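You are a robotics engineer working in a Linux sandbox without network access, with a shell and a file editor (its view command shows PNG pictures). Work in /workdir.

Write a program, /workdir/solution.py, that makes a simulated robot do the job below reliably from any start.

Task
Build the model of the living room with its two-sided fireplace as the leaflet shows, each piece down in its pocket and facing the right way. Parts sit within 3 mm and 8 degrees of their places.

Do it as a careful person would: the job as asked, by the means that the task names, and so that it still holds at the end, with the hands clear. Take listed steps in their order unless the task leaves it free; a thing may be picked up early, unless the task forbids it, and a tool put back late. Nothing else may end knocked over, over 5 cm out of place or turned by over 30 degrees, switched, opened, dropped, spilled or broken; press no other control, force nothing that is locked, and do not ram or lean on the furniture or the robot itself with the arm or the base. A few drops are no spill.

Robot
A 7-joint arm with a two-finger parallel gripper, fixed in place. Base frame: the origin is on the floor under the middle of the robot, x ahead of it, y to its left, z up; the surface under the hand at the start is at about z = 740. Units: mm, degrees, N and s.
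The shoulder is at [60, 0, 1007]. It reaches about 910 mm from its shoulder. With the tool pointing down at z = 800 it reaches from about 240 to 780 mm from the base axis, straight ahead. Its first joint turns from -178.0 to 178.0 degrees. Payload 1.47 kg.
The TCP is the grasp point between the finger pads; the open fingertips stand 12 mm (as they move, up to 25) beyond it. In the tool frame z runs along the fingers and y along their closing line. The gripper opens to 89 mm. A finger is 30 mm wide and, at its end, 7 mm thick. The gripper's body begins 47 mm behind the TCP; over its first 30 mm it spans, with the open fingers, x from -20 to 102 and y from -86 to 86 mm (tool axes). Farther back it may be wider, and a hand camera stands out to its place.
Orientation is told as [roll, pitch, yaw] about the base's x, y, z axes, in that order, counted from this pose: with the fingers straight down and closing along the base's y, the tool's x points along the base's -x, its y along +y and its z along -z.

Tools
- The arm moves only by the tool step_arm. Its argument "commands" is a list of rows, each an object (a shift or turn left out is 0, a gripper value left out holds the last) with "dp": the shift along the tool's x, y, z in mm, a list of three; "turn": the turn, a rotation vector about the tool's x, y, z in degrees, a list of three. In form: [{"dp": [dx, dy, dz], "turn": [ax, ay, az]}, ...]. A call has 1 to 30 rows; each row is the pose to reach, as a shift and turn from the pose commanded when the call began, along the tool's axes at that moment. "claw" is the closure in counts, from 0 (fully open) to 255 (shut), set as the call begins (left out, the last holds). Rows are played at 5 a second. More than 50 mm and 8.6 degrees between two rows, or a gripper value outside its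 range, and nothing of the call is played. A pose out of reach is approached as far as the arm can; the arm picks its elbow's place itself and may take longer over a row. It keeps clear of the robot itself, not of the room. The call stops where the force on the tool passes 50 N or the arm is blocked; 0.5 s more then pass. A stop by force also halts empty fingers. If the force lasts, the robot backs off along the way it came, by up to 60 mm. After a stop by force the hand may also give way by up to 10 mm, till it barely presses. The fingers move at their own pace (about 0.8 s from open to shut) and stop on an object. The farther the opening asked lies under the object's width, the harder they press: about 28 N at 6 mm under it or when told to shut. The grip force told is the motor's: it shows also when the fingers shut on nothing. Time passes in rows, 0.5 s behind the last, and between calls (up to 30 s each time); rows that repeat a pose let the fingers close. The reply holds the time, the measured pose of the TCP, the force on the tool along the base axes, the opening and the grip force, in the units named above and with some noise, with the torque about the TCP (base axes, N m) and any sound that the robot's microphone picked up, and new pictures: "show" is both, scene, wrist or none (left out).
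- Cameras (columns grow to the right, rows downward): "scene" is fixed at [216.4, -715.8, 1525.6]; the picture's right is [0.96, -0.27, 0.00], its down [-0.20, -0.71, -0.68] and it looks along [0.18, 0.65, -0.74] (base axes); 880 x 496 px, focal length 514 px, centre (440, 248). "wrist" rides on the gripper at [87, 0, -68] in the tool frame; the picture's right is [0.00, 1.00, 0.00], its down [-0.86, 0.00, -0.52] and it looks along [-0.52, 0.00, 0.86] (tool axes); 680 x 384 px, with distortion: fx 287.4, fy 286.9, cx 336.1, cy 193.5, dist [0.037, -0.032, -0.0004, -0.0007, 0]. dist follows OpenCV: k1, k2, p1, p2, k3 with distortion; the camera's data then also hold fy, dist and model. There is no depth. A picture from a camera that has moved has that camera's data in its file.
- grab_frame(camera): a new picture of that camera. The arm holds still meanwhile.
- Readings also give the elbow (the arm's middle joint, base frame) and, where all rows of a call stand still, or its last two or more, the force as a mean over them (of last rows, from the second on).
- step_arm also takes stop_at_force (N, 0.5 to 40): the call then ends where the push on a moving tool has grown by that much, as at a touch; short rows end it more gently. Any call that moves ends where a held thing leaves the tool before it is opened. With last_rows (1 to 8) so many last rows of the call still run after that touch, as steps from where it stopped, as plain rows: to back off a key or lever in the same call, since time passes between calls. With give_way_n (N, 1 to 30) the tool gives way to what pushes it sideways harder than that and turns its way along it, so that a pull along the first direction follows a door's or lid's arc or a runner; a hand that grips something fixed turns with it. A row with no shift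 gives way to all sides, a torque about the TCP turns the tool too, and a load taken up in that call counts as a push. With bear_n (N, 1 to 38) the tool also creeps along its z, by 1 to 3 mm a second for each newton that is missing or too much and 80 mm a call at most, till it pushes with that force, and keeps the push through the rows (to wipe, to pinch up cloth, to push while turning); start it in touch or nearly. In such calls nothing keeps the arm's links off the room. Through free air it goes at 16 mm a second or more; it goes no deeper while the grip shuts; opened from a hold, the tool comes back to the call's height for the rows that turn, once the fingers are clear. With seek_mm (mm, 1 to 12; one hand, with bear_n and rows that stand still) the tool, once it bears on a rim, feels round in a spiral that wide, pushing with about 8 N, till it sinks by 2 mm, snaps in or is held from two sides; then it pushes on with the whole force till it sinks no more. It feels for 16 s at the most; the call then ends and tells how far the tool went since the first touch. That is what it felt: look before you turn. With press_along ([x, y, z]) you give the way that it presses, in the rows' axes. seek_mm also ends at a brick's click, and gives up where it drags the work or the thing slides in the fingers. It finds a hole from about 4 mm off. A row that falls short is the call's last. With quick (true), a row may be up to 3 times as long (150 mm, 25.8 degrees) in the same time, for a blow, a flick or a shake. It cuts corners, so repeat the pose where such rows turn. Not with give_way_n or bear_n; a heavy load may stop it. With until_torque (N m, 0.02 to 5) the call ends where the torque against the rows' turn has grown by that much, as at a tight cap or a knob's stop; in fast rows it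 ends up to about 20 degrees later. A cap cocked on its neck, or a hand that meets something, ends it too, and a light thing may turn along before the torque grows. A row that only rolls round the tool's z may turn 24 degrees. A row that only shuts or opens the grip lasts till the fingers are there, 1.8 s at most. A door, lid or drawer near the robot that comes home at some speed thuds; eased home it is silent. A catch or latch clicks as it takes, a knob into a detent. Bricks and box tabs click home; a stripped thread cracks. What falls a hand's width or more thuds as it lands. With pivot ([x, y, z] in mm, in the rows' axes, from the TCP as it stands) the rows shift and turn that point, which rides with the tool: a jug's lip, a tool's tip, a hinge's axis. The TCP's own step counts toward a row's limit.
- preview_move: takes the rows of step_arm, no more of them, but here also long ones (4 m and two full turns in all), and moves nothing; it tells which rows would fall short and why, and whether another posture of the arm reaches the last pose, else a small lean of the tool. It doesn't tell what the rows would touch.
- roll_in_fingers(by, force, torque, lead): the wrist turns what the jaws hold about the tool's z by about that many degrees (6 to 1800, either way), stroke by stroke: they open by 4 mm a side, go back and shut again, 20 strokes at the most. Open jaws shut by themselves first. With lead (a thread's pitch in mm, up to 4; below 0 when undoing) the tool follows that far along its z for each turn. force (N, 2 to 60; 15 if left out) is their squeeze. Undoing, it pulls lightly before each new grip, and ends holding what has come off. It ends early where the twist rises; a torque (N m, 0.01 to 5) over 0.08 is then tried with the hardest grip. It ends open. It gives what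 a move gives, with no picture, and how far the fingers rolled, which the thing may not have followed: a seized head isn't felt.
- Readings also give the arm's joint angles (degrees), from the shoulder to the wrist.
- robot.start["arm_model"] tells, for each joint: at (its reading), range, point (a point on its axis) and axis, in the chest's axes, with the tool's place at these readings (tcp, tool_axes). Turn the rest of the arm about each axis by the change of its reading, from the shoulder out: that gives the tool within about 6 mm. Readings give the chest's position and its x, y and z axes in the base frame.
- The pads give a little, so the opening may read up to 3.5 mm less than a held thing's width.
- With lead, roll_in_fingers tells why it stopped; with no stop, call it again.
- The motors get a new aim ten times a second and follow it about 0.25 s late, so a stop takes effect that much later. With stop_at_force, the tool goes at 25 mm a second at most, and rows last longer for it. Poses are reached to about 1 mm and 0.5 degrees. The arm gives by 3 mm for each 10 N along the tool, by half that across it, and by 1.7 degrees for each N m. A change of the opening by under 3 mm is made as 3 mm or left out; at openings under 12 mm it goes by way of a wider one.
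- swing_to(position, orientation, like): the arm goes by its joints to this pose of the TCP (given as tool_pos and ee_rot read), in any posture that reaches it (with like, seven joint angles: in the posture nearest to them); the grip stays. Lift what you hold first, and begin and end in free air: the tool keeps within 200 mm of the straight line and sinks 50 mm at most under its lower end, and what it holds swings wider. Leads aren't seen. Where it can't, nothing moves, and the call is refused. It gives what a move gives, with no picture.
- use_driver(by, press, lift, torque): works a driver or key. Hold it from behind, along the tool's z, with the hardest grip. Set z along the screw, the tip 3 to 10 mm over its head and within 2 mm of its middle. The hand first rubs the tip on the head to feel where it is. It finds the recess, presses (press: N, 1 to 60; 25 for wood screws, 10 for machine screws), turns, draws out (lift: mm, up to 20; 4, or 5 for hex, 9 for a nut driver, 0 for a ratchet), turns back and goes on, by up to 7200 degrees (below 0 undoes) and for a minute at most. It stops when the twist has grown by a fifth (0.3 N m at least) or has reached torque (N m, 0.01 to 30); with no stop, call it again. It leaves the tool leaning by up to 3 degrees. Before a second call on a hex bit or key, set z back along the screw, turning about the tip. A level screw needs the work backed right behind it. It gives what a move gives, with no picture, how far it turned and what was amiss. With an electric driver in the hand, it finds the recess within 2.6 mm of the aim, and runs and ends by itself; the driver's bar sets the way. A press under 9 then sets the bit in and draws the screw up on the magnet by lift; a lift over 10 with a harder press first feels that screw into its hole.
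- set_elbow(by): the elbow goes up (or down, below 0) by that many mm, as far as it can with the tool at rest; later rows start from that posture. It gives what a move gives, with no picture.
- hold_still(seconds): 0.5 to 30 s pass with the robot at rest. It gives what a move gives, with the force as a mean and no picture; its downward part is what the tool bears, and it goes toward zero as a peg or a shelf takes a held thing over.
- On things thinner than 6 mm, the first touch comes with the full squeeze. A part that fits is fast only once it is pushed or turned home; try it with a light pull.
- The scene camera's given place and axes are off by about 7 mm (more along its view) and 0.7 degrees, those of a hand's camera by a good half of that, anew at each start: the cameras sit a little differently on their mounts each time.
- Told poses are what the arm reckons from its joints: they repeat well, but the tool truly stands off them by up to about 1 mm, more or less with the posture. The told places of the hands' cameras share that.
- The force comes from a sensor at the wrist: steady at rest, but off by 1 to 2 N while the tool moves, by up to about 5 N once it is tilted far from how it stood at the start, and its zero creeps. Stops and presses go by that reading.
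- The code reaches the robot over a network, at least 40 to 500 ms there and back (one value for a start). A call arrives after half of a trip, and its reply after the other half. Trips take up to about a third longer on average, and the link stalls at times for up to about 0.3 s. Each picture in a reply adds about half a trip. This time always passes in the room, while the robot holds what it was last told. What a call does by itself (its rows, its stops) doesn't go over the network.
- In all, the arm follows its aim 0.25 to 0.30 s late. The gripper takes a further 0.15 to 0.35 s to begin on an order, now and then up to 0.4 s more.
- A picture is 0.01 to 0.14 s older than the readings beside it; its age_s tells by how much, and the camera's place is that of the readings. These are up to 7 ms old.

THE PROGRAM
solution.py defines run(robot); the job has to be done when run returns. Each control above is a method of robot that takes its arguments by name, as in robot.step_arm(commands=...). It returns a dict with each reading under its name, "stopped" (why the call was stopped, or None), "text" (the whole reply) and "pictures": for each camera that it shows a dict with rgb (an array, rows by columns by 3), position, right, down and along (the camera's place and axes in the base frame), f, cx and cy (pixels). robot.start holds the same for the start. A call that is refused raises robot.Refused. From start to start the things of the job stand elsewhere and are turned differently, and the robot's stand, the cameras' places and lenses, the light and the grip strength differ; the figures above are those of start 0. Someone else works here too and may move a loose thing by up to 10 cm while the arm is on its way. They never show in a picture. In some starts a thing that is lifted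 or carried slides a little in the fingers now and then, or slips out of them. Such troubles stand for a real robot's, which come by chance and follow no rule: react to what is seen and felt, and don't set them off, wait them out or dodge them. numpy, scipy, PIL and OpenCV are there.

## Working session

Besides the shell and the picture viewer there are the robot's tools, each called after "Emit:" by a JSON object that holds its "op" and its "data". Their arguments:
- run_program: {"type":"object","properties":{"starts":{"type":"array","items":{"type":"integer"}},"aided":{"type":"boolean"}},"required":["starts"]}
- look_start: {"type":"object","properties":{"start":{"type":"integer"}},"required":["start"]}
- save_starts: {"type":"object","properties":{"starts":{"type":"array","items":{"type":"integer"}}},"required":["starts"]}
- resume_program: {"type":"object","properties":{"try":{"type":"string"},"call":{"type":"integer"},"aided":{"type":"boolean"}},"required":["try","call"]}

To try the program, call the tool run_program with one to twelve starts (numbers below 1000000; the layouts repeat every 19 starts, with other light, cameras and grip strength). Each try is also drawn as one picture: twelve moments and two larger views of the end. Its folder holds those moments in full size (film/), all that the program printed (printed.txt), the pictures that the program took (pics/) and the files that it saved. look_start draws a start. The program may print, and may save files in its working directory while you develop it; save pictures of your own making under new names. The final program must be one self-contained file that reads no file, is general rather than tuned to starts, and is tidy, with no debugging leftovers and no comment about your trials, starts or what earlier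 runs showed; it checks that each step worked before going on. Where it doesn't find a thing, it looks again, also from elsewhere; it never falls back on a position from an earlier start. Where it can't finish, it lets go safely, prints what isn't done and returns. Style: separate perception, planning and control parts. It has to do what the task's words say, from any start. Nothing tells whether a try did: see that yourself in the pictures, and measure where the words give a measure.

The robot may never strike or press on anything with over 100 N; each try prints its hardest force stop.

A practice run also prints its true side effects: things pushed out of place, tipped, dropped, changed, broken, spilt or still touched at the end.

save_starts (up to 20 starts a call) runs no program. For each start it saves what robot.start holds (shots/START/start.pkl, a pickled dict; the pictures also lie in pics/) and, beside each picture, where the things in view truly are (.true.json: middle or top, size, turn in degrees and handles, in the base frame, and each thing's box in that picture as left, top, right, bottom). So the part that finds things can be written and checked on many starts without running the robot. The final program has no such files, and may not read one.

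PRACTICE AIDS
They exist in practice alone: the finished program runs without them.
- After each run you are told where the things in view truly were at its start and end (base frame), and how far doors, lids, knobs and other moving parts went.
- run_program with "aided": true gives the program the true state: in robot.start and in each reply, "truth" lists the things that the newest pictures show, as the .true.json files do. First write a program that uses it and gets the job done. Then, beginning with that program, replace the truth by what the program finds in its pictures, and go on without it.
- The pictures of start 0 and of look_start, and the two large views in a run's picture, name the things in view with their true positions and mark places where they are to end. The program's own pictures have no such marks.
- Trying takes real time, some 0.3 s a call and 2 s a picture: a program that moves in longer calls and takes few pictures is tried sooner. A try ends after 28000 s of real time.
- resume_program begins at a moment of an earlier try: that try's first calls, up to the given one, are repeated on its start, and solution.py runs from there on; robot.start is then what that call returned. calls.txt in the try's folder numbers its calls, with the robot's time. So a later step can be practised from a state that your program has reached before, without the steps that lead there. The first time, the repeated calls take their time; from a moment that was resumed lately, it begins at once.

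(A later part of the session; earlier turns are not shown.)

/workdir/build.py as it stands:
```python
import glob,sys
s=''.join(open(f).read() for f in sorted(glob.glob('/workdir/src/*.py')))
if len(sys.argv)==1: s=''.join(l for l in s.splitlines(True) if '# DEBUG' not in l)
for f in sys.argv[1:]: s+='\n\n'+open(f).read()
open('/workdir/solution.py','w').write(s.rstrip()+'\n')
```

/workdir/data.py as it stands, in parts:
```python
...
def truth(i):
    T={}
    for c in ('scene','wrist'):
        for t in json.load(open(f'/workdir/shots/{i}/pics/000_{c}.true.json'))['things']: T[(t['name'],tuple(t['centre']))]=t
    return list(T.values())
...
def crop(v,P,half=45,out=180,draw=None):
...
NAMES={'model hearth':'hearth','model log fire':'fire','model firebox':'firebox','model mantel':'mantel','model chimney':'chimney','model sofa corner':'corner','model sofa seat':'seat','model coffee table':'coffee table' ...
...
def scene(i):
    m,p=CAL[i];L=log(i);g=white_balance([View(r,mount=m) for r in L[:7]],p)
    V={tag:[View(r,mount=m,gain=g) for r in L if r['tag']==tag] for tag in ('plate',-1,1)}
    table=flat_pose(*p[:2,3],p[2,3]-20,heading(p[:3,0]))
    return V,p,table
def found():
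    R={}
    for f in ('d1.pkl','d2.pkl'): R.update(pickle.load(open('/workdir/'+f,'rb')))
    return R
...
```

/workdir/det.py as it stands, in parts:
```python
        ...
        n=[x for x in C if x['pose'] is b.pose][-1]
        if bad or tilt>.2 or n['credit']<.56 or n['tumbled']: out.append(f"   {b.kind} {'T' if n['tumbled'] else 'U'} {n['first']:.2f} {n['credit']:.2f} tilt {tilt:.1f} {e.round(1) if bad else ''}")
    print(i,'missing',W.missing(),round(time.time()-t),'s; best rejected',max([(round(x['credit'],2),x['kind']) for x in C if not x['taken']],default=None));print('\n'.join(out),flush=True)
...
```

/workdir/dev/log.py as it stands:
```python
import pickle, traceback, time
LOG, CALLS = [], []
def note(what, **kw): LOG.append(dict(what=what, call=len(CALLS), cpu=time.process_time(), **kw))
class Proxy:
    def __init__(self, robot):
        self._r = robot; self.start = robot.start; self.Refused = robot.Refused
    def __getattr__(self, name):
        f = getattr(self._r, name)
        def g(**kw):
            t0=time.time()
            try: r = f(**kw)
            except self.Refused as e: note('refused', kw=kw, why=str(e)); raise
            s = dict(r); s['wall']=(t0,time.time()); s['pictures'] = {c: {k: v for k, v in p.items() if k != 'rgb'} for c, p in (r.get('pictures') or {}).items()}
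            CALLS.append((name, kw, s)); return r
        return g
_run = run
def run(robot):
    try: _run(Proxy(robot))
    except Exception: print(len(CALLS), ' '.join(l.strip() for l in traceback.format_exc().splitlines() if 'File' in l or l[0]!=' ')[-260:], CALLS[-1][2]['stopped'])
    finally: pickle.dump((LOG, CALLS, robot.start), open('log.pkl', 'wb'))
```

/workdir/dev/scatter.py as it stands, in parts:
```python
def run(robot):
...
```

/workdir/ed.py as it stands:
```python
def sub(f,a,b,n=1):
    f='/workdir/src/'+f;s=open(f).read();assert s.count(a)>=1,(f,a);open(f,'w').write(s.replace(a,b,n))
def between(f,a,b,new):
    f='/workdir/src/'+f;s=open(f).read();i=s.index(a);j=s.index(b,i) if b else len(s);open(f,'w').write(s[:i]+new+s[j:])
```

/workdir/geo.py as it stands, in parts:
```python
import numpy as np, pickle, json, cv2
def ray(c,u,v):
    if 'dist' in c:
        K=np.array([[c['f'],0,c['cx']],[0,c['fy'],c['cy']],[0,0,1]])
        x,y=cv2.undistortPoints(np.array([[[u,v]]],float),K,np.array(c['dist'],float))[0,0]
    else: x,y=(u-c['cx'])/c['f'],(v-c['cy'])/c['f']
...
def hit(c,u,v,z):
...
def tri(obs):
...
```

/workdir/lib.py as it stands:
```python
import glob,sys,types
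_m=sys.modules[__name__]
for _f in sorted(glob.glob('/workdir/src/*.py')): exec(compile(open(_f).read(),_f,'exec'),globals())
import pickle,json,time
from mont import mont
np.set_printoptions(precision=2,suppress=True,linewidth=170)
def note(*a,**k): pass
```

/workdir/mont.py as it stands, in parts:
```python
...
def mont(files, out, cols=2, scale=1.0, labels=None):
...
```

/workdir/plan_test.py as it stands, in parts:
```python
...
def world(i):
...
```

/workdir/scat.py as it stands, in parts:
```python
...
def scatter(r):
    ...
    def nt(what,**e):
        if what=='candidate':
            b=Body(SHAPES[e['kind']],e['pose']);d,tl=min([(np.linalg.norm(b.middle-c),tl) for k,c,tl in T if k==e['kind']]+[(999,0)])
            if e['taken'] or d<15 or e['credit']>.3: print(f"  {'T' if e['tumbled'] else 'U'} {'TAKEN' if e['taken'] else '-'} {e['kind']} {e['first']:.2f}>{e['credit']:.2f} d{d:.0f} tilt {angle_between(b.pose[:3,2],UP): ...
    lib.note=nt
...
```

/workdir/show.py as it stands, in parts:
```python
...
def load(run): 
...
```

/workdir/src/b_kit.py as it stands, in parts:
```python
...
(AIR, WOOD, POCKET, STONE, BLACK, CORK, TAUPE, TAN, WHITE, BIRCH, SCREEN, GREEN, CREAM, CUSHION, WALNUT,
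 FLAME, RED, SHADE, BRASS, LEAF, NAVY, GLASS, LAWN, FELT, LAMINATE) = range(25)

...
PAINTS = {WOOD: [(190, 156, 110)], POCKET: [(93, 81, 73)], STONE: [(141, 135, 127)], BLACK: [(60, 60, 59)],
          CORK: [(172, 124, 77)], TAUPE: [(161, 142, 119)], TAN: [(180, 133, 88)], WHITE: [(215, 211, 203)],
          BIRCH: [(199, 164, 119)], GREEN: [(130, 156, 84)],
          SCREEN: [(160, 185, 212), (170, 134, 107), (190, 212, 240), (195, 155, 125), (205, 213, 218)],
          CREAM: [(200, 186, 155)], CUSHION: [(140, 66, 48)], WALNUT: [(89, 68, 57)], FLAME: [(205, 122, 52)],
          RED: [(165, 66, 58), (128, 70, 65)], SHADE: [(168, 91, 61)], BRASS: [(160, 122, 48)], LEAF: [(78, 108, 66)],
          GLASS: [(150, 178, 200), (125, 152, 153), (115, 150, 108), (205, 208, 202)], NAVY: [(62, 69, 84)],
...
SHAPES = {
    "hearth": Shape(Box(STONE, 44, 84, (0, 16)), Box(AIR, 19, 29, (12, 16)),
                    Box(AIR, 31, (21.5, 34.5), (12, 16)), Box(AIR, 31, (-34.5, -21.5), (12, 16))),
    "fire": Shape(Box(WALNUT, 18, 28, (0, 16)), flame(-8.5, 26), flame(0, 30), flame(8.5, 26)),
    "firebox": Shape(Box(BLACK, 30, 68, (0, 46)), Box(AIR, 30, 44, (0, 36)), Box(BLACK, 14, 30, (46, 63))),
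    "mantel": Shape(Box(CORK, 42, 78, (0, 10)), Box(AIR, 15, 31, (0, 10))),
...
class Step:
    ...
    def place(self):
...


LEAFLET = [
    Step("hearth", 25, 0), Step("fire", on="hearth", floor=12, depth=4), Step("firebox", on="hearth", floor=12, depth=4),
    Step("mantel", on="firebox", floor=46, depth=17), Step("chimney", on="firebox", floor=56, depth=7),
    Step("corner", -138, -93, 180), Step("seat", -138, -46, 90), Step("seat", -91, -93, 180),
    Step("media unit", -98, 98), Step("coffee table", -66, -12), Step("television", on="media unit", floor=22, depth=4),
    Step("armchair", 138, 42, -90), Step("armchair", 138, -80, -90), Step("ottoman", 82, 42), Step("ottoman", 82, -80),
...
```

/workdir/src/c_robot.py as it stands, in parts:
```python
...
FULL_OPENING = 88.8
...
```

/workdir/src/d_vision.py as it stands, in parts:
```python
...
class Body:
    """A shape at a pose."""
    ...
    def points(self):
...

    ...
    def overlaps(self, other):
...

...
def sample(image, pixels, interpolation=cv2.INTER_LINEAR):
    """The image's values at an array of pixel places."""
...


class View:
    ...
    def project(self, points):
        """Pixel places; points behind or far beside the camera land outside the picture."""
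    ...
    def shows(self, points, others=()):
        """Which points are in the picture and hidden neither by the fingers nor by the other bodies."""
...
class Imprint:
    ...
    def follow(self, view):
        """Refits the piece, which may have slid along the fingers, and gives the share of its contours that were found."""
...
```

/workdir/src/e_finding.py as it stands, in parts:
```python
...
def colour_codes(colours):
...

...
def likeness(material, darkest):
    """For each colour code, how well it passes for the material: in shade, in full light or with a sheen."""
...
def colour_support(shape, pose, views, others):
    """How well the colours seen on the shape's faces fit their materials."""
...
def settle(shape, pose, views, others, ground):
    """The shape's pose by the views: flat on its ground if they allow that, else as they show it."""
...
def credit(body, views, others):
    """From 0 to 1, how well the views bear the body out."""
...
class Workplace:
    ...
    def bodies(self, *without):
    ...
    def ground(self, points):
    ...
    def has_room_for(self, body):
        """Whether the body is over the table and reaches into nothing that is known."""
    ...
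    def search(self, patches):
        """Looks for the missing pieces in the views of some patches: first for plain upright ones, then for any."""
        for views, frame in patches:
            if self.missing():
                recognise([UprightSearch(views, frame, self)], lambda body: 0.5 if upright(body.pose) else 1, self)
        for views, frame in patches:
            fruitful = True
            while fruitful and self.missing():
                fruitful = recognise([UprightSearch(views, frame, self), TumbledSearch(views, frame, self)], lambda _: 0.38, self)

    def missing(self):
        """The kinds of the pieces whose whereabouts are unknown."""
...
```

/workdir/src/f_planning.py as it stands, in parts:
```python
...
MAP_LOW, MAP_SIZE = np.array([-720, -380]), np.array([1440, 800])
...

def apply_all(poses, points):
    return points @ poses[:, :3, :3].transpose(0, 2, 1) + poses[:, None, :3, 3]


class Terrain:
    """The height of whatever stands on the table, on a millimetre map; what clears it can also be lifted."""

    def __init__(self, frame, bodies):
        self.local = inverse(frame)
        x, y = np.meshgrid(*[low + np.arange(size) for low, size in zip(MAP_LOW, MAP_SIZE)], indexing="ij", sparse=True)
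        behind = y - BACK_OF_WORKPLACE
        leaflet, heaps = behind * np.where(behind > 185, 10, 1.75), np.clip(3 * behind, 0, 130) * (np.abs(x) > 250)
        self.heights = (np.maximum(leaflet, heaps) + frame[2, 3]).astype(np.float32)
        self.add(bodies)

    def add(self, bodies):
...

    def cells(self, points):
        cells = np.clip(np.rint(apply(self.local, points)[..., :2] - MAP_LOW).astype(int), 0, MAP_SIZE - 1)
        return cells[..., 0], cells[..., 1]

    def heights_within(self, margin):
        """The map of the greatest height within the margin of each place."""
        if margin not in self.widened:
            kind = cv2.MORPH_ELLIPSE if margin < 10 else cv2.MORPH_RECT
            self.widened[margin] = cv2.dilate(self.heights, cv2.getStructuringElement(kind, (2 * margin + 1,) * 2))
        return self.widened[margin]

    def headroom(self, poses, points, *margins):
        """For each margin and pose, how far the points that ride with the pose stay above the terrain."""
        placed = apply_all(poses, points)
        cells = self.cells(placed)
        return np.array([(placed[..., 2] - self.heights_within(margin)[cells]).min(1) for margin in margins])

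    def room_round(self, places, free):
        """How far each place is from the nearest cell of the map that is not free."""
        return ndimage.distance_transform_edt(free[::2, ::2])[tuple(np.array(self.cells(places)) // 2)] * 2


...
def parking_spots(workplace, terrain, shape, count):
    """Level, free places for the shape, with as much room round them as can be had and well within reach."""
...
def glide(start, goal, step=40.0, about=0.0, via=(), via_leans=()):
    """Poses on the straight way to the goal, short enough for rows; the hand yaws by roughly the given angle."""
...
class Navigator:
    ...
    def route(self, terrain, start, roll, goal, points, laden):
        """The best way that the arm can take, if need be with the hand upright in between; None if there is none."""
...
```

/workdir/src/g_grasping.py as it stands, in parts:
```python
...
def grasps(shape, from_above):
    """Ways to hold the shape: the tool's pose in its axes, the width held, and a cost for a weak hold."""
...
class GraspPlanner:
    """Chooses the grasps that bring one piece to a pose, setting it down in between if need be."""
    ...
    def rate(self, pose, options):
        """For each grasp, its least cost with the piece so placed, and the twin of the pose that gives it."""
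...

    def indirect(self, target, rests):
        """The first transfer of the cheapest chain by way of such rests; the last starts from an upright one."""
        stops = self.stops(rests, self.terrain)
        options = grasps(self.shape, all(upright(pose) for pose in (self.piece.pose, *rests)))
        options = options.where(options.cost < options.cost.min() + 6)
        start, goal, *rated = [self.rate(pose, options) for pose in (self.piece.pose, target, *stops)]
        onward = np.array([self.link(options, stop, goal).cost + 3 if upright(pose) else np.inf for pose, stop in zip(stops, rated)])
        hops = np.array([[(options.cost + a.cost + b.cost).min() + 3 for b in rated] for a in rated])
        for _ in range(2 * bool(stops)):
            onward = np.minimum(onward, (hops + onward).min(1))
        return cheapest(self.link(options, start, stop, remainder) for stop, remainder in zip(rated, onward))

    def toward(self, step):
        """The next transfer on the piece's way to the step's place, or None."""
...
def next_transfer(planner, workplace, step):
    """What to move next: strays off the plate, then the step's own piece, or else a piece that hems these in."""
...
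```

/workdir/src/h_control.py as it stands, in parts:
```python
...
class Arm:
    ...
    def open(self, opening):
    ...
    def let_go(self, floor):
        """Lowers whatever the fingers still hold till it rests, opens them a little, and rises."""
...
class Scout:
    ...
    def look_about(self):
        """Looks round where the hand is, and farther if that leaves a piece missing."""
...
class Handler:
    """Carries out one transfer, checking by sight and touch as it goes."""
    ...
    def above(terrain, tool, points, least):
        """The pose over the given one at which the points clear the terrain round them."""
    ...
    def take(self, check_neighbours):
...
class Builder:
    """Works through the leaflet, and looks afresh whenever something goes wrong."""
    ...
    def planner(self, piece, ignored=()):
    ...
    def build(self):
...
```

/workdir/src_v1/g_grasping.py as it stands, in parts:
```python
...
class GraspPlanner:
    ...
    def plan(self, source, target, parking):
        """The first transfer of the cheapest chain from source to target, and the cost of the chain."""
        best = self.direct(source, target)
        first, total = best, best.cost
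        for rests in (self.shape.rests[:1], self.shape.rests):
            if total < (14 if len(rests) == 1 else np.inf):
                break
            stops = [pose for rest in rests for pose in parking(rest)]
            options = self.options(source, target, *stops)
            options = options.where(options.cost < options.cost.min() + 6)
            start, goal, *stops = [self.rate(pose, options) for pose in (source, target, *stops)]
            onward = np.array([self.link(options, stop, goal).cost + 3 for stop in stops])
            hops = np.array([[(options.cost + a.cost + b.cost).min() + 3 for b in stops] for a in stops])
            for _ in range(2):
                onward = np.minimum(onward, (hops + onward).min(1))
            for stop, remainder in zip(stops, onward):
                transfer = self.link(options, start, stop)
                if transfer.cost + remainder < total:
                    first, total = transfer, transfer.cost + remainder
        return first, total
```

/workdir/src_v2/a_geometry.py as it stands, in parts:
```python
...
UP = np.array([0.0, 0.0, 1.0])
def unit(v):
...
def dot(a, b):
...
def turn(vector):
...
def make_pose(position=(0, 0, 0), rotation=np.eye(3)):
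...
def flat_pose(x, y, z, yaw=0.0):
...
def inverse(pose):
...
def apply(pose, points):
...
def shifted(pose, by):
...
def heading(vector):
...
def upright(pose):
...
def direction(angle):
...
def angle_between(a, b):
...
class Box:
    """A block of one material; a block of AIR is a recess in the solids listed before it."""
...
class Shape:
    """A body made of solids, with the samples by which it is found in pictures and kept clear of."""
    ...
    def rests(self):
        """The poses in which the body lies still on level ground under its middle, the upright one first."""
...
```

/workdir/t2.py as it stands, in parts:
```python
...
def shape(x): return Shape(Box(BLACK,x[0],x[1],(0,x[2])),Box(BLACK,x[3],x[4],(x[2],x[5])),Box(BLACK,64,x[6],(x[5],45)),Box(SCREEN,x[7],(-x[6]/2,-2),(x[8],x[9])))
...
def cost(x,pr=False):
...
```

```bash
cd /workdir && export OMP_NUM_THREADS=1 OPENBLAS_NUM_THREADS=1; cat > t.py <<'E'
from ed import *
between('g_grasping.py','    def indirect(self','        onward = np.array','''    def indirect(self, target, rests):
        """The first transfer of the cheapest chain by way of such rests; the last starts from an upright one."""
        options = grasps(self.shape, all(upright(pose) for pose in (self.piece.pose, *rests)))
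        start, goal = self.rate(self.piece.pose, options), self.rate(target, options)
        stops = self.stops(rests, self.terrain)
        if not stops or np.isinf(start.cost.min() + goal.cost.min()):
            return None
        rated = [self.rate(pose, options) for pose in stops]
''')
sub('g_grasping.py','range(2 * bool(stops))','range(2)')
E
python3 t.py; cat > rests.py <<'E'
from plan_test import *
i=int(sys.argv[1]);only=sys.argv[2:]
kin,cam,W=world(i);done=set()
for step in LEAFLET:
    b=[b for b in W.loose if b.kind==step.kind][0];p0=b.pose
    if b.kind not in done and (not only or b.kind in only):
      for rest in b.shape.rests[1:]:
        b.pose=flat_pose(*apply(p0,b.shape.middle)[:2],W.ground(p0[:3,3]),heading(p0[:3,0]))@rest;out=[];t=time.time()
        for hop in range(5):
            tr=GraspPlanner(kin,cam,W,[],b,()).toward(step)
            if not tr: out.append('NONE');break
            o=grasps(b.shape,False);gc=o.cost[np.abs(o.pose-tr.grasp).sum((1,2)).argmin()]
            if tr.step: break
            out.append(f"{tr.cost:.1f} g{gc:.1f} w{tr.width:.0f} {angle_between((tr.source@tr.grasp)[:3,2],-UP):.0f}>{angle_between((tr.target@tr.grasp)[:3,2],-UP):.0f}")
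            b.pose=tr.target
        print(b.kind,rest[2,:3].round(1),' | '.join(out),f'{time.time()-t:.0f}s',flush=True)
    done.add(b.kind);W.loose.remove(b);b.pose=W.place(step);W.built[step]=b
E
(timeout 570 python3 rests.py 0 hearth fire firebox mantel chimney corner seat > o1/r1.txt 2>&1 &) ; timeout 570 python3 rests.py 0 'media unit' 'coffee table' television armchair ottoman pedestal vase window lamp plant > o1/r2.txt 2>&1; sleep 5; cat o1/r1.txt o1/r2.txt
```

```text
hearth [0. 1. 0.] 10.2 g3.9 w44 60>30 9s
hearth [-1.  0.  0.] 7.0 g2.1 w16 45>45 | 10.0 g3.9 w44 60>30 41s
hearth [ 0.  0. -1.] 11.4 g4.9 w44 60>30 | 11.1 g5.1 w44 30>60 37s
fire [0. 1. 0.] 11.8 g5.4 w18 30>60 7s
fire [-1.  0.  0.] 18.2 g8.0 w28 30>60 7s
fire [ 0.  0. -1.] 10.2 g4.3 w18 30>60 | 2.9 g2.6 w18 0>0 | 11.5 g5.4 w18 30>60 57s
firebox [0. 1. 0.] 13.1 g4.7 w30 45>45 15s
firebox [-1.  0.  0.] 3.2 g2.0 w68 0>0 | 7.2 g2.4 w68 45>45 67s
firebox [ 0.  0. -1.] 11.0 g2.7 w30 60>30 | 6.3 g1.9 w30 45>45 65s
mantel [0. 1. 0.] 2.4 g2.1 w10 0>0 | 14.9 g9.0 w42 45>45 59s
mantel [-1.  0.  0.] 6.9 g2.2 w10 45>45 | 14.9 g8.3 w42 60>30 57s
mantel [ 0.  0. -1.] 14.4 g7.9 w42 60>30 | 14.9 g8.3 w42 60>30 55s
chimney [0. 1. 0.] 2.0 g1.7 w32 0>0 | 6.7 g2.1 w32 45>45 80s
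media unit [0. 1. 0.] 7.6 g2.3 w26 30>60 | 7.5 g2.3 w26 60>30 41s
media unit [-1.  0.  0.] 2.6 g2.4 w26 0>0 | 7.3 g2.9 w26 45>45 39s
media unit [ 0.  0. -1.] 8.0 g2.3 w26 30>60 | 7.3 g2.9 w26 45>45 41s
coffee table [0. 1. 0.] 10.6 g3.6 w36 45>45 14s
coffee table [-1.  0.  0.] 9.4 g3.3 w52 30>60 13s
coffee table [ 0.  0. -1.] 9.3 g3.1 w52 30>60 | 11.3 g5.2 w52 45>45 67s
television [ 0.   1.  -0.1] 14.7 g10.8 w64 8>8 | 19.8 g11.1 w64 52>45 41s
television [-1.  0.  0.] 2.5 g2.1 w7 0>0 | 6.9 g2.1 w7 45>45 37s
television [ 0.  -1.  -0.1] 12.9 g10.6 w32 23>23 | 19.8 g11.1 w64 52>45 40s
television [1. 0. 0.] 7.7 g2.3 w7 30>60 7s
television [ 0.  0. -1.] 8.5 g3.2 w16 30>60 | 6.9 g2.1 w7 45>45 40s
armchair [0. 1. 0.] 6.8 g2.1 w36 45>45 10s
armchair [-1.  0.  0.] 7.9 g3.0 w38 45>45 9s
armchair [ 0. -1.  0.] 7.3 g2.6 w36 45>45 9s
armchair [1. 0. 0.] 8.0 g3.0 w38 45>45 9s
ottoman [0. 1. 0.] 12.1 g4.8 w27 30>60 11s
ottoman [ 0.  0. -1.] 11.5 g5.0 w27 60>30 | 11.5 g4.8 w27 30>60 56s
pedestal [0.  1.  0.2] 11.2 g6.7 w40 34>45 12s
```

```bash
cd /workdir && cat dev/scatter.py; export OMP_NUM_THREADS=1 OPENBLAS_NUM_THREADS=1; cat > t.py <<'E'
from plan_test import *
import cProfile,pstats
kin,cam,W=world(0)
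print({k:grasps(s,False).count for k,s in SHAPES.items()})
b=[b for b in W.loose if b.kind=='chimney'][0];p0=b.pose;b.pose=flat_pose(*apply(p0,b.shape.middle)[:2],W.ground(p0[:3,3]),heading(p0[:3,0]))@b.shape.rests[1]
P=GraspPlanner(kin,cam,W,[],b,())
cProfile.run('P.indirect(W.place(LEAFLET[0]),b.shape.rests[:1])','o1/prof');pstats.Stats('o1/prof').sort_stats('tottime').print_stats(8)
E
python3 t.py | cut -c1-200
```

```text
def run(robot):
    R=Proxy(robot); B=Builder(R); S=B.scout; arm=S.arm; out=[]
    rng=np.random.default_rng(int(abs(robot.start['tool_pos'][1]*10+robot.start['pictures']['wrist']['f']*100)))
    def snap(tag):
        W=S.workplace
        for place in ((-250,-20),(250,-20),(0,-10)):
            rs=S.visit(stations_round(*place,next(S.bearings),290))
            out.append(dict(tag=tag,place=place,readings=[dict(r) for r in rs],mount=S.mount,gain=S.gain,table=W.table,plate=W.plate.pose,trays=[t.pose for t in W.trays],loose=[(b.kind,b.pose) for b in W.loose],built=[(LEAFLET.index(s),b.pose) for s,b in W.built.items()]))
    try:
        S.find_plate(); S.survey(); W=S.workplace
        for step in [LEAFLET[i] for i in (0,2,5,6,8,11,17)]: B.advance(step)
        ghosts=[]
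        for piece in sorted(W.loose,key=lambda b:rng.random()):
            try:
                P=B.planner(piece); tr=P.aside()
                if not tr: continue
                H=Handler(S,P,tr); H.take(False)
                for _ in range(30):
                    mode=rng.integers(4)
                    x,y=[(rng.choice([-1,1])*rng.uniform(160,225),rng.uniform(-110,110)),(rng.uniform(-160,160),rng.uniform(-135,-110)),(rng.uniform(-150,150),rng.uniform(-100,100)),(rng.choice([-1,1])*rng.uniform(160,200),rng.uniform(-110,110))][mode]
                    at=apply(W.table,[x,y,0]); at[2]=W.ground(at)
                    tool=make_pose(at+UP*45,hand_turn(heading(at)+180+rng.uniform(-90,90),direction(rng.uniform(0,360))*rng.choice([0,15,30,40])))
                    hover=H.above(H.terrain,tool,H.load_points,5)
                    path=S.navigator.route(H.terrain,arm.pose,hover,H.load_points,30)
                    if path: break
                arm.follow(path); arm.open(FULL_OPENING); piece.pose=make_pose(at); arm.follow([shifted(arm.pose,40*UP)])
                ghosts.append(piece)
            except Setback as e:
                print(piece.kind,e); arm.let_go(W.table[2,3]); ghosts.append(piece)
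        W.loose=[b for b in W.loose if b not in ghosts]
        snap('end')
    except Exception: print(traceback.format_exc()[-600:])
    finally:
        pickle.dump((LOG, CALLS, robot.start), open('log.pkl', 'wb')); pickle.dump(out,open('scatter.pkl','wb'))
{'hearth': 11094, 'fire': 5724, 'firebox': 14142, 'mantel': 14384, 'chimney': 19424, 'corner': 19526, 'seat': 18972, 'coffee table': 17644, 'media unit': 10236, 'television': 12824, 'armchair': 18124,
Sun Jan  3 23:57:31 2027    o1/prof

         2163220 function calls in 16.101 seconds

   Ordered by: internal time
   List reduced from 244 to 8 due to restriction <8>

   ncalls  tottime  percall  cumtime  percall filename:lineno(function)
     1018    3.745    0.004   13.473    0.013 /workdir/src/f_planning.py:71(headroom)
     1041    2.835    0.003    7.142    0.007 /workdir/src/f_planning.py:60(cells)
     1067    2.436    0.002    2.437    0.002 /workdir/src/a_geometry.py:53(apply)
     1018    2.386    0.002    2.389    0.002 /workdir/src/f_planning.py:27(apply_all)
      440    0.452    0.001    0.649    0.001 /workdir/src/c_robot.py:48(forward)
    36162    0.254    0.000    0.254    0.000 {method 'reduce' of 'numpy.ufunc' objects}
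    29833    0.246    0.000    0.246    0.000 {method 'astype' of 'numpy.ndarray' objects}
```

```bash
cd /workdir && export OMP_NUM_THREADS=1 OPENBLAS_NUM_THREADS=1; cp t.py t2.py; cat > t.py <<'E'
from ed import *
between('f_planning.py','def apply_all','class Terrain','')
sub('f_planning.py','        self.local = inverse(frame)\n','        self.to_map = shifted(inverse(frame), np.r_[0.5 - MAP_LOW, frame[2, 3]])\n')
between('f_planning.py','    def cells(self, points):','    def heights_within','''    def cells(self, points):
        cells = np.clip(apply(self.to_map, points)[..., :2].astype(int), 0, MAP_SIZE - 1)
        return cells[..., 0], cells[..., 1]

''')
between('f_planning.py','        placed = apply_all','    def room_round','''        x, y, z = np.float32(self.to_map @ poses).transpose(1, 0, 2)[:3] @ np.float32(np.c_[points, np.ones(len(points))].T)
        cells = np.clip(x, 0, MAP_SIZE[0] - 1).astype(np.int32) * MAP_SIZE[1] + np.clip(y, 0, MAP_SIZE[1] - 1).astype(np.int32)
        return np.array([(z - self.heights_within(margin).take(cells)).min(1) for margin in margins])

''')
E
python3 t.py; grep -n "apply_all\|\.local" src/*.py; python3 t2.py | cut -c1-200 | sed -n 3,14p
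cat > dev/topple.py <<'E'
def run(robot):
    R=Proxy(robot); B=Builder(R); S=B.scout; arm=S.arm
    rng=np.random.default_rng(int(abs(robot.start['tool_pos'][1]*10+robot.start['pictures']['wrist']['f']*100))+SEED)
    todo=set(ALWAYS)|set(rng.choice([k for k in SHAPES if k not in ALWAYS],EXTRA,replace=False))
    advance=B.advance
    def topple(step):
        W=S.workplace
        tr=step.kind in todo and step.kind not in W.missing() and next_transfer(B.planner,W,step)
        if not tr or not tr.step: return advance(step)
        todo.remove(step.kind);piece=tr.piece;P=B.planner(piece);H=Handler(S,P,tr)
        try:
            H.take(False)
            for _ in range(40):
                at=parking_spots(W,P.terrain,piece.shape,1)[0]
                if rng.random()<WILD:
                    at=piece.middle+rng.uniform(.2,1)*(tr.target[:3,3]-piece.middle);at[2]=W.ground(at)
                    if apply(inverse(W.table),at)[1]<-70: continue
                axis=rng.choice([0,0,180,180,90,270])+rng.uniform(-20,20)
                pose=make_pose(at,turn(UP*rng.uniform(0,360))@turn(direction(axis)*rng.uniform(48,60)))
                hover=H.above(H.terrain,pose@inverse(H.grip),H.load_points,-50)
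                path=S.navigator.route(H.terrain,arm.pose,arm.roll,hover,H.load_points,True)
                if path and Body(piece.shape,hover@H.grip).points[:,2].min()<at[2]+(60 if WILD else 25): break
            arm.follow(path+[shifted(hover,-8*UP)]); arm.open(FULL_OPENING); arm.follow(glide(arm.pose,arm.pose@make_pose([0,0,-60]))); arm.follow([shifted(arm.pose,40*UP)])
        except Setback as e:
            print('topple',piece.kind,e); arm.let_go(W.ground(arm.pose[:3,3]))
        note('setback',why='TOPPLED '+piece.kind)
        W.loose.remove(piece);B.just_looked=True;S.look_about()
    B.advance=topple
    try: B.build();print('built')
    except Exception: print(traceback.format_exc()[-400:])
    finally: pickle.dump((LOG, CALLS, robot.start), open('log.pkl', 'wb'))
E
echo "SEED,ALWAYS,EXTRA,WILD=0,('television','fire'),6,0" > dev/cfg.py; python3 build.py dev/log.py dev/topple.py dev/cfg.py
```

```text
         2194269 function calls in 4.235 seconds

   Ordered by: internal time
   List reduced from 244 to 8 due to restriction <8>

   ncalls  tottime  percall  cumtime  percall filename:lineno(function)
     1018    0.550    0.001    1.620    0.002 /workdir/src/f_planning.py:67(headroom)
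     2545    0.514    0.000    0.514    0.000 {method 'take' of 'numpy.ndarray' objects}
      440    0.458    0.001    0.659    0.001 /workdir/src/c_robot.py:48(forward)
```

```bash
cd /workdir && export OMP_NUM_THREADS=1 OPENBLAS_NUM_THREADS=1; sed -i "s/or n\['credit'\]<.56 or n\['tumbled'\]/or n['credit']<.56 or n['support']<.68 or n['tumbled'] or b.kind=='window'/; s/{n\['credit'\]:.2f} tilt/{n['credit']:.2f} s{n['support']:.2f} tilt/" det.py; sed -i "s/{e\['credit'\]:.2f} d{d:.0f}/{e['credit']:.2f} s{e['support']:.2f} d{d:.0f}/" scat.py
(timeout 560 python3 det.py 0 1 2 3 4 5 6 7 8 9 > o1/r1.txt 2>&1 &) ; timeout 560 python3 det.py 10 11 12 13 14 15 16 17 18 > o1/r2.txt 2>&1; sleep 25; cat o1/r1.txt o1/r2.txt
```

```text
0 missing [] 39 s; best rejected (np.float64(0.24), 'chimney')
   fire U 0.54 0.54 s0.81 tilt 0.0 
   window U 0.74 0.74 s0.86 tilt 0.0 
   firebox U 0.63 0.62 s0.66 tilt 0.0 
1 missing [] 35 s; best rejected (np.float64(0.44), 'fire')
   window U 0.71 0.70 s0.81 tilt 0.0 
   firebox U 0.58 0.55 s0.60 tilt 0.0 
   fire T 0.47 0.44 s0.72 tilt 0.0 
2 missing [] 34 s; best rejected (np.float64(0.24), 'chimney')
   fire U 0.56 0.52 s0.80 tilt 0.0 
   window U 0.75 0.74 s0.89 tilt 0.0 
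   vase U 0.69 0.69 s0.85 tilt 5.3 [ 1.7 -1.3  0.8 -3.4 -4.   0. ]
3 missing [] 46 s; best rejected (np.float64(0.64), 'vase')
   window U 0.65 0.62 s0.75 tilt 0.0 
   television U 0.61 0.66 s0.76 tilt 5.2 
   firebox U 0.61 0.57 s0.62 tilt 0.0 
   fire T 0.45 0.44 s0.71 tilt 0.0 
   vase T 0.68 0.64 s0.76 tilt 83.0 
4 missing [] 34 s; best rejected (np.float64(0.46), 'fire')
   chimney U 0.74 0.80 s0.83 tilt 0.6 
   window U 0.67 0.66 s0.81 tilt 0.0 
   firebox U 0.61 0.55 s0.59 tilt 0.0 
   television U 0.57 0.61 s0.71 tilt 1.1 
   fire T 0.47 0.46 s0.72 tilt 0.0 
5 missing [] 28 s; best rejected None
   fire U 0.55 0.55 s0.85 tilt 0.0 
   window U 0.70 0.72 s0.85 tilt 0.0 
6 missing [] 31 s; best rejected (np.float64(0.2), 'chimney')
   corner U 0.73 0.73 s0.88 tilt 0.4 
   fire U 0.52 0.50 s0.78 tilt 0.0 
   window U 0.69 0.71 s0.83 tilt 0.0 
   firebox U 0.61 0.57 s0.61 tilt 0.0 
7 missing [] 29 s; best rejected None
   window U 0.72 0.72 s0.87 tilt 0.0 
8 missing [] 32 s; best rejected (np.float64(0.45), 'fire')
   window U 0.67 0.66 s0.83 tilt 0.0 
   firebox U 0.60 0.60 s0.63 tilt 0.3 
   fire T 0.47 0.44 s0.68 tilt 0.0 
10 missing [] 38 s; best rejected None
   window U 0.74 0.74 s0.87 tilt 0.0 
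   firebox U 0.66 0.65 s0.68 tilt 0.0 
11 missing [] 31 s; best rejected None
   fire U 0.56 0.54 s0.85 tilt 0.0 
   window U 0.82 0.78 s0.84 tilt 0.0 
   firebox U 0.73 0.73 s0.77 tilt 5.1 
12 missing [] 40 s; best rejected (np.float64(0.49), 'fire')
   window U 0.69 0.69 s0.86 tilt 0.0 
   vase U 0.68 0.67 s0.84 tilt 0.0 [99 99 99 99 99 99]
   firebox U 0.66 0.64 s0.68 tilt 0.0 
   fire T 0.52 0.49 s0.76 tilt 0.0 
13 missing [] 38 s; best rejected (np.float64(0.42), 'fire')
   window U 0.68 0.68 s0.83 tilt 0.0 
   firebox U 0.57 0.55 s0.59 tilt 0.0 
   fire T 0.43 0.41 s0.64 tilt 0.0 
14 missing [] 31 s; best rejected None
   window U 0.75 0.75 s0.89 tilt 0.0 
15 missing [] 28 s; best rejected (np.float64(0.24), 'armchair')
   window U 0.72 0.72 s0.88 tilt 0.0 
16 missing [] 30 s; best rejected (np.float64(0.23), 'chimney')
   fire U 0.55 0.53 s0.82 tilt 0.0 
   window U 0.74 0.74 s0.88 tilt 0.0 
17 missing [] 42 s; best rejected (np.float64(0.75), 'vase')
   window U 0.69 0.69 s0.84 tilt 0.0 
   firebox U 0.52 0.52 s0.57 tilt 5.4 
   fire T 0.50 0.49 s0.75 tilt 0.0 
   vase T 0.76 0.76 s0.84 tilt 88.1 [-0.1  0.2  1.9  5.1 -0.1  0.2]
18 missing [] 28 s; best rejected None
   fire U 0.55 0.55 s0.83 tilt 0.0 
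   window U 0.72 0.76 s0.90 tilt 0.0 
MB 617
```

```bash
cd /workdir && export OMP_NUM_THREADS=1 OPENBLAS_NUM_THREADS=1; (timeout 560 python3 scat.py 016_start0 > o1/r1.txt 2>&1 &) ; timeout 560 python3 scat.py 016_start5 016_start9 > o1/r2.txt 2>&1; cat o1/r1.txt o1/r2.txt
```

```text
== 016_start0
  U - ottoman 0.39>0.79 s0.85 d1 tilt 88/90  16s
  U - chimney 0.34>0.89 s0.91 d1 tilt 69/69  17s
  U TAKEN mantel 0.72>0.68 s0.84 d1 tilt 0/0  21s
  U - vase 0.42>0.46 s0.61 d999 tilt 103/0  23s
  U - ottoman 0.38>0.71 s0.84 d1 tilt 88/90  26s
  U - seat 0.37>0.69 s0.77 d0 tilt 90/90  27s
  U - coffee table 0.27>0.30 s0.36 d465 tilt 152/92  28s
  U - seat 0.24>0.23 s0.30 d11 tilt 90/90  29s
  U - seat 0.24>0.37 s0.48 d1 tilt 0/90  30s
  U - chimney 0.44>0.81 s0.89 d1 tilt 69/69  34s
  U - vase 0.42>0.53 s0.67 d999 tilt 39/0  36s
  U - ottoman 0.37>0.53 s0.75 d1 tilt 89/90  38s
  U - coffee table 0.33>0.35 s0.43 d465 tilt 21/92  38s
  T TAKEN chimney 0.89>0.89 s0.91 d1 tilt 69/69  56s
  T TAKEN armchair 0.74>0.74 s0.87 d1 tilt 148/148  56s
  T TAKEN ottoman 0.45>0.79 s0.85 d1 tilt 88/90  59s
  T TAKEN television 0.33>0.62 s0.81 d1 tilt 95/96  59s
  T - pedestal 0.71>0.71 s0.80 d1 tilt 180/180  83s
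  T TAKEN ottoman 0.71>0.71 s0.84 d1 tilt 88/90  86s
  T TAKEN seat 0.70>0.69 s0.77 d0 tilt 90/90  87s
  T TAKEN vase 0.65>0.66 s0.76 d999 tilt 68/0  90s
  T TAKEN plant 0.58>0.63 s0.76 d999 tilt 86/0  90s
  T - coffee table 0.27>0.30 s0.36 d465 tilt 152/92  91s
  T - pedestal 0.71>0.71 s0.80 d1 tilt 180/180  100s
  T - coffee table 0.27>0.30 s0.36 d465 tilt 152/92  100s
  T TAKEN lamp 0.70>0.70 s0.82 d999 tilt 68/0  110s
  T TAKEN pedestal 0.39>0.39 s0.71 d0 tilt 180/180  110s
  T - fire 0.30>0.30 s0.44 d11 tilt 90/90  111s
  T - fire 0.28>0.30 s0.46 d7 tilt 121/90  111s
  T - fire 0.24>0.20 s0.32 d11 tilt 88/90  112s
  T TAKEN fire 0.76>0.74 s0.89 d1 tilt 90/90  117s
  T - coffee table 0.33>0.35 s0.43 d465 tilt 21/92  118s
  T - coffee table 0.33>0.35 s0.43 d465 tilt 21/92  122s
missing [('coffee table', [[-238.0, -163.0, 27.0]])]
MB 634
== 016_start5
  U TAKEN plant 0.69>0.69 s0.85 d999 tilt 0/0  13s
  U - chimney 0.27>0.73 s0.87 d1 tilt 90/90  14s
  U TAKEN coffee table 0.85>0.84 s0.90 d0 tilt 13/13  19s
  U - ottoman 0.63>0.69 s0.83 d2 tilt 180/180  20s
  U - ottoman 0.40>0.73 s0.84 d1 tilt 88/90  23s
  U - armchair 0.31>0.31 s0.42 d13 tilt 4/90  23s
  U - armchair 0.27>0.26 s0.39 d13 tilt 7/90  24s
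  U - ottoman 0.72>0.76 s0.90 d2 tilt 180/180  30s
  U TAKEN mantel 0.64>0.63 s0.70 d1 tilt 0/0  30s
  U - ottoman 0.39>0.75 s0.88 d0 tilt 90/90  33s
  U - vase 0.32>0.56 s0.70 d999 tilt 79/0  36s
  U - chimney 0.27>0.83 s0.89 d1 tilt 91/90  36s
  U - seat 0.24>0.23 s0.29 d7 tilt 84/90  38s
  T TAKEN chimney 0.73>0.73 s0.87 d1 tilt 90/90  51s
  T TAKEN ottoman 0.69>0.69 s0.88 d2 tilt 93/90  53s
  T TAKEN seat 0.62>0.62 s0.71 d1 tilt 90/90  54s
  T TAKEN lamp 0.58>0.58 s0.73 d999 tilt 78/0  55s
  T TAKEN television 0.43>0.44 s0.63 d1 tilt 46/46  56s
  T TAKEN ottoman 0.71>0.70 s0.83 d2 tilt 180/180  72s
  T TAKEN armchair 0.69>0.69 s0.82 d1 tilt 90/90  74s
  T TAKEN vase 0.61>0.61 s0.74 d999 tilt 78/0  76s
  T - fire 0.30>0.30 s0.41 d15 tilt 105/90  86s
missing [('fire', [[-103.0, -51.0, 29.0]]), ('pedestal', [[-61.0, -9.0, 32.0]])]
== 016_start9
  U TAKEN ottoman 0.81>0.81 s0.90 d1 tilt 0/0  6s
  U TAKEN seat 0.73>0.71 s0.79 d1 tilt 0/0  7s
  U TAKEN mantel 0.64>0.64 s0.82 d0 tilt 15/166  8s
  U - coffee table 0.26>0.39 s0.47 d840 tilt 5/180  8s
  U TAKEN lamp 0.73>0.73 s0.87 d999 tilt 0/0  11s
  U - ottoman 0.48>0.82 s0.88 d0 tilt 88/90  14s
  U - armchair 0.30>0.30 s0.38 d8 tilt 8/111  15s
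  U - ottoman 0.35>0.67 s0.84 d1 tilt 88/90  21s
  U - chimney 0.31>0.39 s0.56 d999 tilt 112/0  22s
  T TAKEN television 0.52>0.52 s0.72 d1 tilt 111/111  35s
  T - armchair 0.31>0.30 s0.48 d341 tilt 76/0  35s
  T - coffee table 0.28>0.37 s0.45 d841 tilt 173/180  36s
  T - armchair 0.29>0.37 s0.55 d342 tilt 140/0  48s
  T - coffee table 0.28>0.37 s0.45 d841 tilt 173/180  48s
  T TAKEN armchair 0.71>0.71 s0.85 d0 tilt 111/111  62s
  T TAKEN plant 0.62>0.62 s0.78 d999 tilt 91/0  63s
  T TAKEN pedestal 0.57>0.58 s0.66 d1 tilt 81/82  63s
  T TAKEN ottoman 0.51>0.82 s0.88 d0 tilt 88/90  66s
missing [('fire', [[-900.0, -260.0, -725.0]]), ('chimney', [[-327.0, -433.0, -724.0]]), ('coffee table', [[175.0, -26.0, -728.0]]), ('vase', [])]
MB 638
```

```bash
cd /workdir; export OMP_NUM_THREADS=1 OPENBLAS_NUM_THREADS=1; cat > t.py <<'E'
from data import *
for i in range(19):
    x=[(t['name'],t['tilt']) for t in truth(i) if t['name'] in NAMES and t['tilt']>0]
    if x: print(i,x)
ims=[]
for i,k,h in ((13,'fire',28),(8,'fire',28),(2,'vase',28)):
    V,p,table=scene(i);L,T=pickle.load(open(f'o1/det{i}.pkl','rb'));b=[Body(SHAPES[k],q) for kk,q in L if kk==k][0]
    vs=V[int(np.sign(apply(inverse(table),b.middle)[0]))]
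    print(i,k,colour_support(b.shape,b.pose,vs,[]))
    ims+=[crop(v,b.middle,h,200,[(b,(0,255,0))] if i!=8 else None) for v in vs]
mont(ims,'v/a.png',7,1)
E
python3 t.py
```

```text
3 [('model television', 5)]
11 [('model firebox', 5)]
17 [('model firebox', 5)]
13 fire 0.6445556018598507
8 fire 0.6555725740266688
2 vase 0.7875887149768139
```

View /workdir/v/a.png

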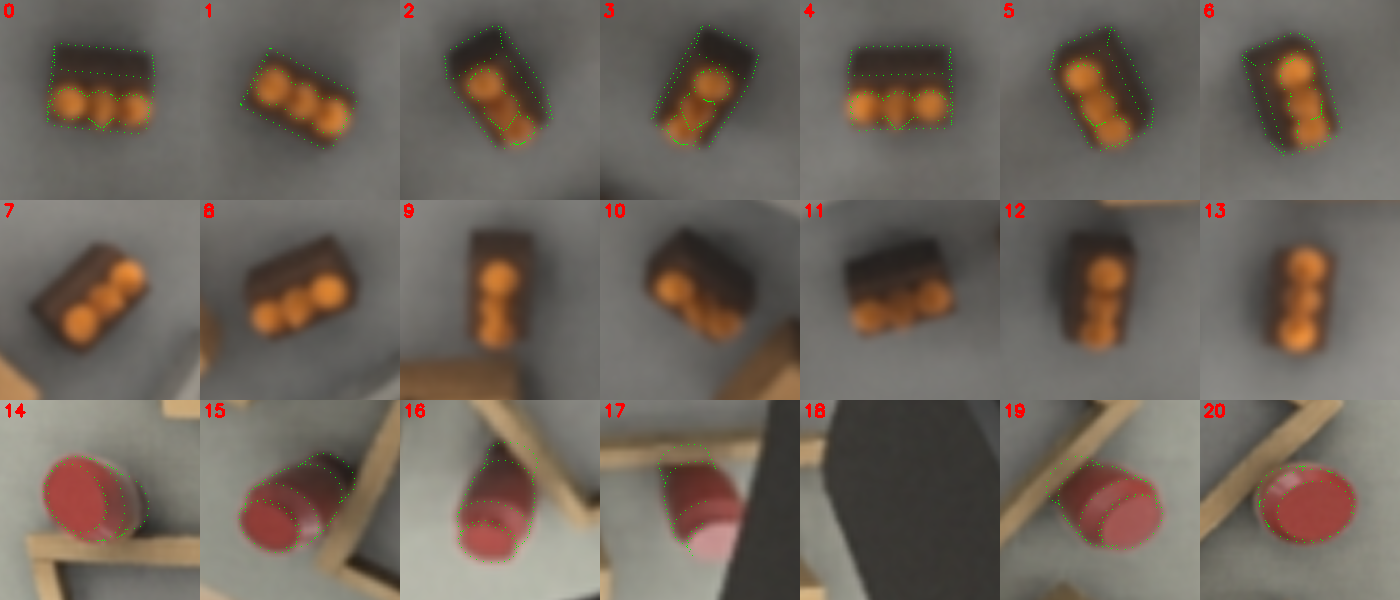

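```bash
cd /workdir && export OMP_NUM_THREADS=1 OPENBLAS_NUM_THREADS=1; cat > cols.py <<'E'
from data import *
from scipy.cluster.vq import kmeans2
import sys
kinds=sys.argv[1:];S={}
for i in (0,1,3,4,6,8,12,13,17):
    V,p,table=scene(i);L,T=pickle.load(open(f'o1/det{i}.pkl','rb'));B=[Body(SHAPES[k],q,k) for k,q in L]
    for b in B:
        if b.kind not in kinds: continue
        skin=b.shape.skin;P,N=apply(b.pose,skin.point),skin.normal@b.pose[:3,:3].T
        for v in V[int(np.sign(apply(inverse(table),b.middle)[0]))]:
            seen=dot(N,unit(v.eye-P))>.25;seen[seen]=v.shows(P[seen]+.3*N[seen],B)
            c=sample(v.image,v.project(P[seen]))
            for m in set(skin.material[seen]): S.setdefault((b.kind,m),[]).append(c[skin.material[seen]==m])
for (k,m),c in S.items():
    c=np.vstack(c).astype(float);l=likeness(m,.42)[colour_codes(c)];cen,lab=kmeans2(c,6,minit='++',seed=0)
    print(k,m,PAINTS[m],l.mean().round(2),[(cen[j].round().astype(int).tolist(),round(float((lab==j).mean()),2),round(float(l[lab==j].mean()),2)) for j in np.argsort(cen[:,0])])
E
python3 cols.py fire window television vase lamp plant pedestal
```

```text
plant 19 [(78, 108, 66)] 0.88 [([57, 73, 49], 0.08, 0.9), ([64, 86, 55], 0.17, 0.93), ([70, 95, 59], 0.23, 0.93), ([77, 103, 65], 0.28, 0.93), ([87, 111, 75], 0.18, 0.84), ([104, 123, 91], 0.06, 0.53)]
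plant 20 [(62, 69, 84)] 0.83 [([44, 48, 51], 0.03, 0.79), ([49, 54, 59], 0.1, 0.84), ([53, 59, 67], 0.24, 0.9), ([59, 65, 74], 0.29, 0.91), ([67, 73, 80], 0.24, 0.79), ([79, 86, 87], 0.09, 0.5)]
fire 14 [(89, 68, 57)] 0.61 [([51, 43, 38], 0.22, 0.82), ([70, 54, 46], 0.37, 0.75), ([85, 70, 60], 0.18, 0.68), ([103, 67, 42], 0.1, 0.15), ([130, 89, 59], 0.09, 0.14), ([173, 114, 65], 0.04, 0.0)]
fire 15 [(205, 122, 52)] 0.71 [([119, 74, 43], 0.14, 0.64), ([142, 87, 46], 0.24, 0.75), ([152, 114, 87], 0.08, 0.05), ([164, 100, 50], 0.25, 0.81), ([185, 114, 54], 0.19, 0.83), ([209, 129, 61], 0.09, 0.81)]
lamp 17 [(168, 91, 61)] 0.9 [([106, 62, 45], 0.11, 0.91), ([125, 87, 72], 0.04, 0.47), ([129, 72, 50], 0.13, 0.93), ([149, 83, 58], 0.2, 0.94), ([164, 91, 63], 0.4, 0.96), ([172, 104, 78], 0.12, 0.78)]
lamp 18 [(160, 122, 48)] 0.71 [([91, 66, 35], 0.18, 0.69), ([91, 76, 52], 0.15, 0.49), ([112, 93, 62], 0.08, 0.49), ([114, 84, 41], 0.27, 0.79), ([135, 102, 49], 0.24, 0.84), ([157, 126, 67], 0.09, 0.75)]
window 8 [(215, 211, 203)] 0.93 [([103, 102, 97], 0.11, 0.87), ([128, 127, 120], 0.18, 0.93), ([151, 149, 141], 0.18, 0.94), ([174, 172, 164], 0.16, 0.92), ([195, 193, 185], 0.21, 0.92), ([216, 213, 204], 0.16, 0.97)]
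window 22 [(88, 112, 62)] 0.66 [([60, 69, 46], 0.11, 0.77), ([83, 99, 60], 0.33, 0.86), ([95, 113, 69], 0.32, 0.81), ([114, 125, 93], 0.13, 0.26), ([144, 148, 128], 0.08, 0.01), ([194, 194, 180], 0.03, 0.0)]
television 10 [(160, 185, 212), (170, 134, 107), (190, 212, 240), (195, 155, 125), (205, 213, 218)] 0.81 [([82, 69, 59], 0.21, 0.72), ([97, 102, 107], 0.2, 0.85), ([115, 96, 80], 0.24, 0.79), ([118, 122, 127], 0.17, 0.79), ([130, 140, 152], 0.1, 0.9), ([140, 156, 172], 0.09, 0.92)]
television 4 [(60, 60, 59)] 0.83 [([45, 44, 43], 0.28, 0.91), ([55, 54, 53], 0.36, 0.92), ([66, 65, 65], 0.22, 0.92), ([78, 67, 57], 0.03, 0.24), ([85, 83, 79], 0.07, 0.35), ([101, 103, 103], 0.04, 0.01)]
vase 16 [(165, 66, 58), (128, 70, 65)] 0.81 [([77, 54, 51], 0.12, 0.69), ([100, 67, 63], 0.15, 0.74), ([129, 71, 65], 0.19, 0.92), ([147, 89, 84], 0.15, 0.8), ([160, 74, 67], 0.31, 0.92), ([169, 110, 104], 0.08, 0.46)]
pedestal 14 [(89, 68, 57)] 0.83 [([55, 45, 40], 0.19, 0.86), ([67, 54, 48], 0.15, 0.83), ([79, 63, 54], 0.15, 0.86), ([89, 69, 59], 0.26, 0.92), ([97, 78, 69], 0.2, 0.8), ([111, 96, 86], 0.05, 0.31)]
window 21 [(150, 178, 200), (125, 152, 153), (115, 150, 108), (205, 208, 202)] 0.75 [([81, 98, 74], 0.17, 0.85), ([99, 115, 94], 0.13, 0.68), ([119, 137, 126], 0.13, 0.64), ([131, 151, 150], 0.2, 0.8), ([143, 164, 171], 0.24, 0.79), ([166, 182, 186], 0.12, 0.65)]
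```

```bash
cd /workdir && export OMP_NUM_THREADS=1 OPENBLAS_NUM_THREADS=1; cat > t.py <<'E'
from ed import *
sub('b_kit.py','FLAME: [(205, 122, 52)],\n','\n          LOGS: [(89, 68, 57), (118, 78, 50)], FLAME: [(205, 122, 52), (165, 102, 56)],\n')
sub('b_kit.py','WALNUT: [(89, 68, 57)], \n','WALNUT: [(89, 68, 57)],\n')
sub('b_kit.py',' FLAME, RED',' LOGS, FLAME, RED');sub('b_kit.py','range(25)','range(26)')
sub('b_kit.py','"fire": Shape(Box(WALNUT','"fire": Shape(Box(LOGS')
sub('e_finding.py','lambda _: 0.38','lambda _: 0.41')
E
python3 t.py; cat > t.py <<'E'
from scat import *
W,seen,T=scatter('016_start0');B=[Body(SHAPES[k],q,k) for k,q in pickle.load(open('runs/016_start0/found.pkl','rb'))]
b=[b for b in B if b.kind=='pedestal'][0];print(inverse(W.table)@b.pose)
W.loose+=[x for x in B if x is not b];ims=[]
for p,V in seen.items():
    q=Body(b.shape,settle(b.shape,b.pose,V,W.bodies(),W.ground));print(p,apply(inverse(W.table),q.middle),credit(q,V,W.bodies()),[o.kind for o in (W.top,*W.bodies()) if q.overlaps(o)],W.has_room_for(q))
    ims+=[crop(v,b.middle,40,200,[(q,(0,255,0))]) for v in V]
mont(ims,'v/a.png',7,1)
E
python3 t.py
```

```text
[[ -0.88   0.48  -0.   296.86]
 [  0.48   0.88   0.   -83.6 ]
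 [  0.    -0.    -1.    45.  ]
 [  0.     0.     0.     1.  ]]
(-250, -20) [297.79 -83.33  25.  ] 0.36106399072887535 [] True
(250, -20) [296.86 -83.82  23.46] 0.7069502384003364 ['tray'] False
(0, -10) [296.86 -83.6   25.  ] 0.38542946625562097 [] True
```

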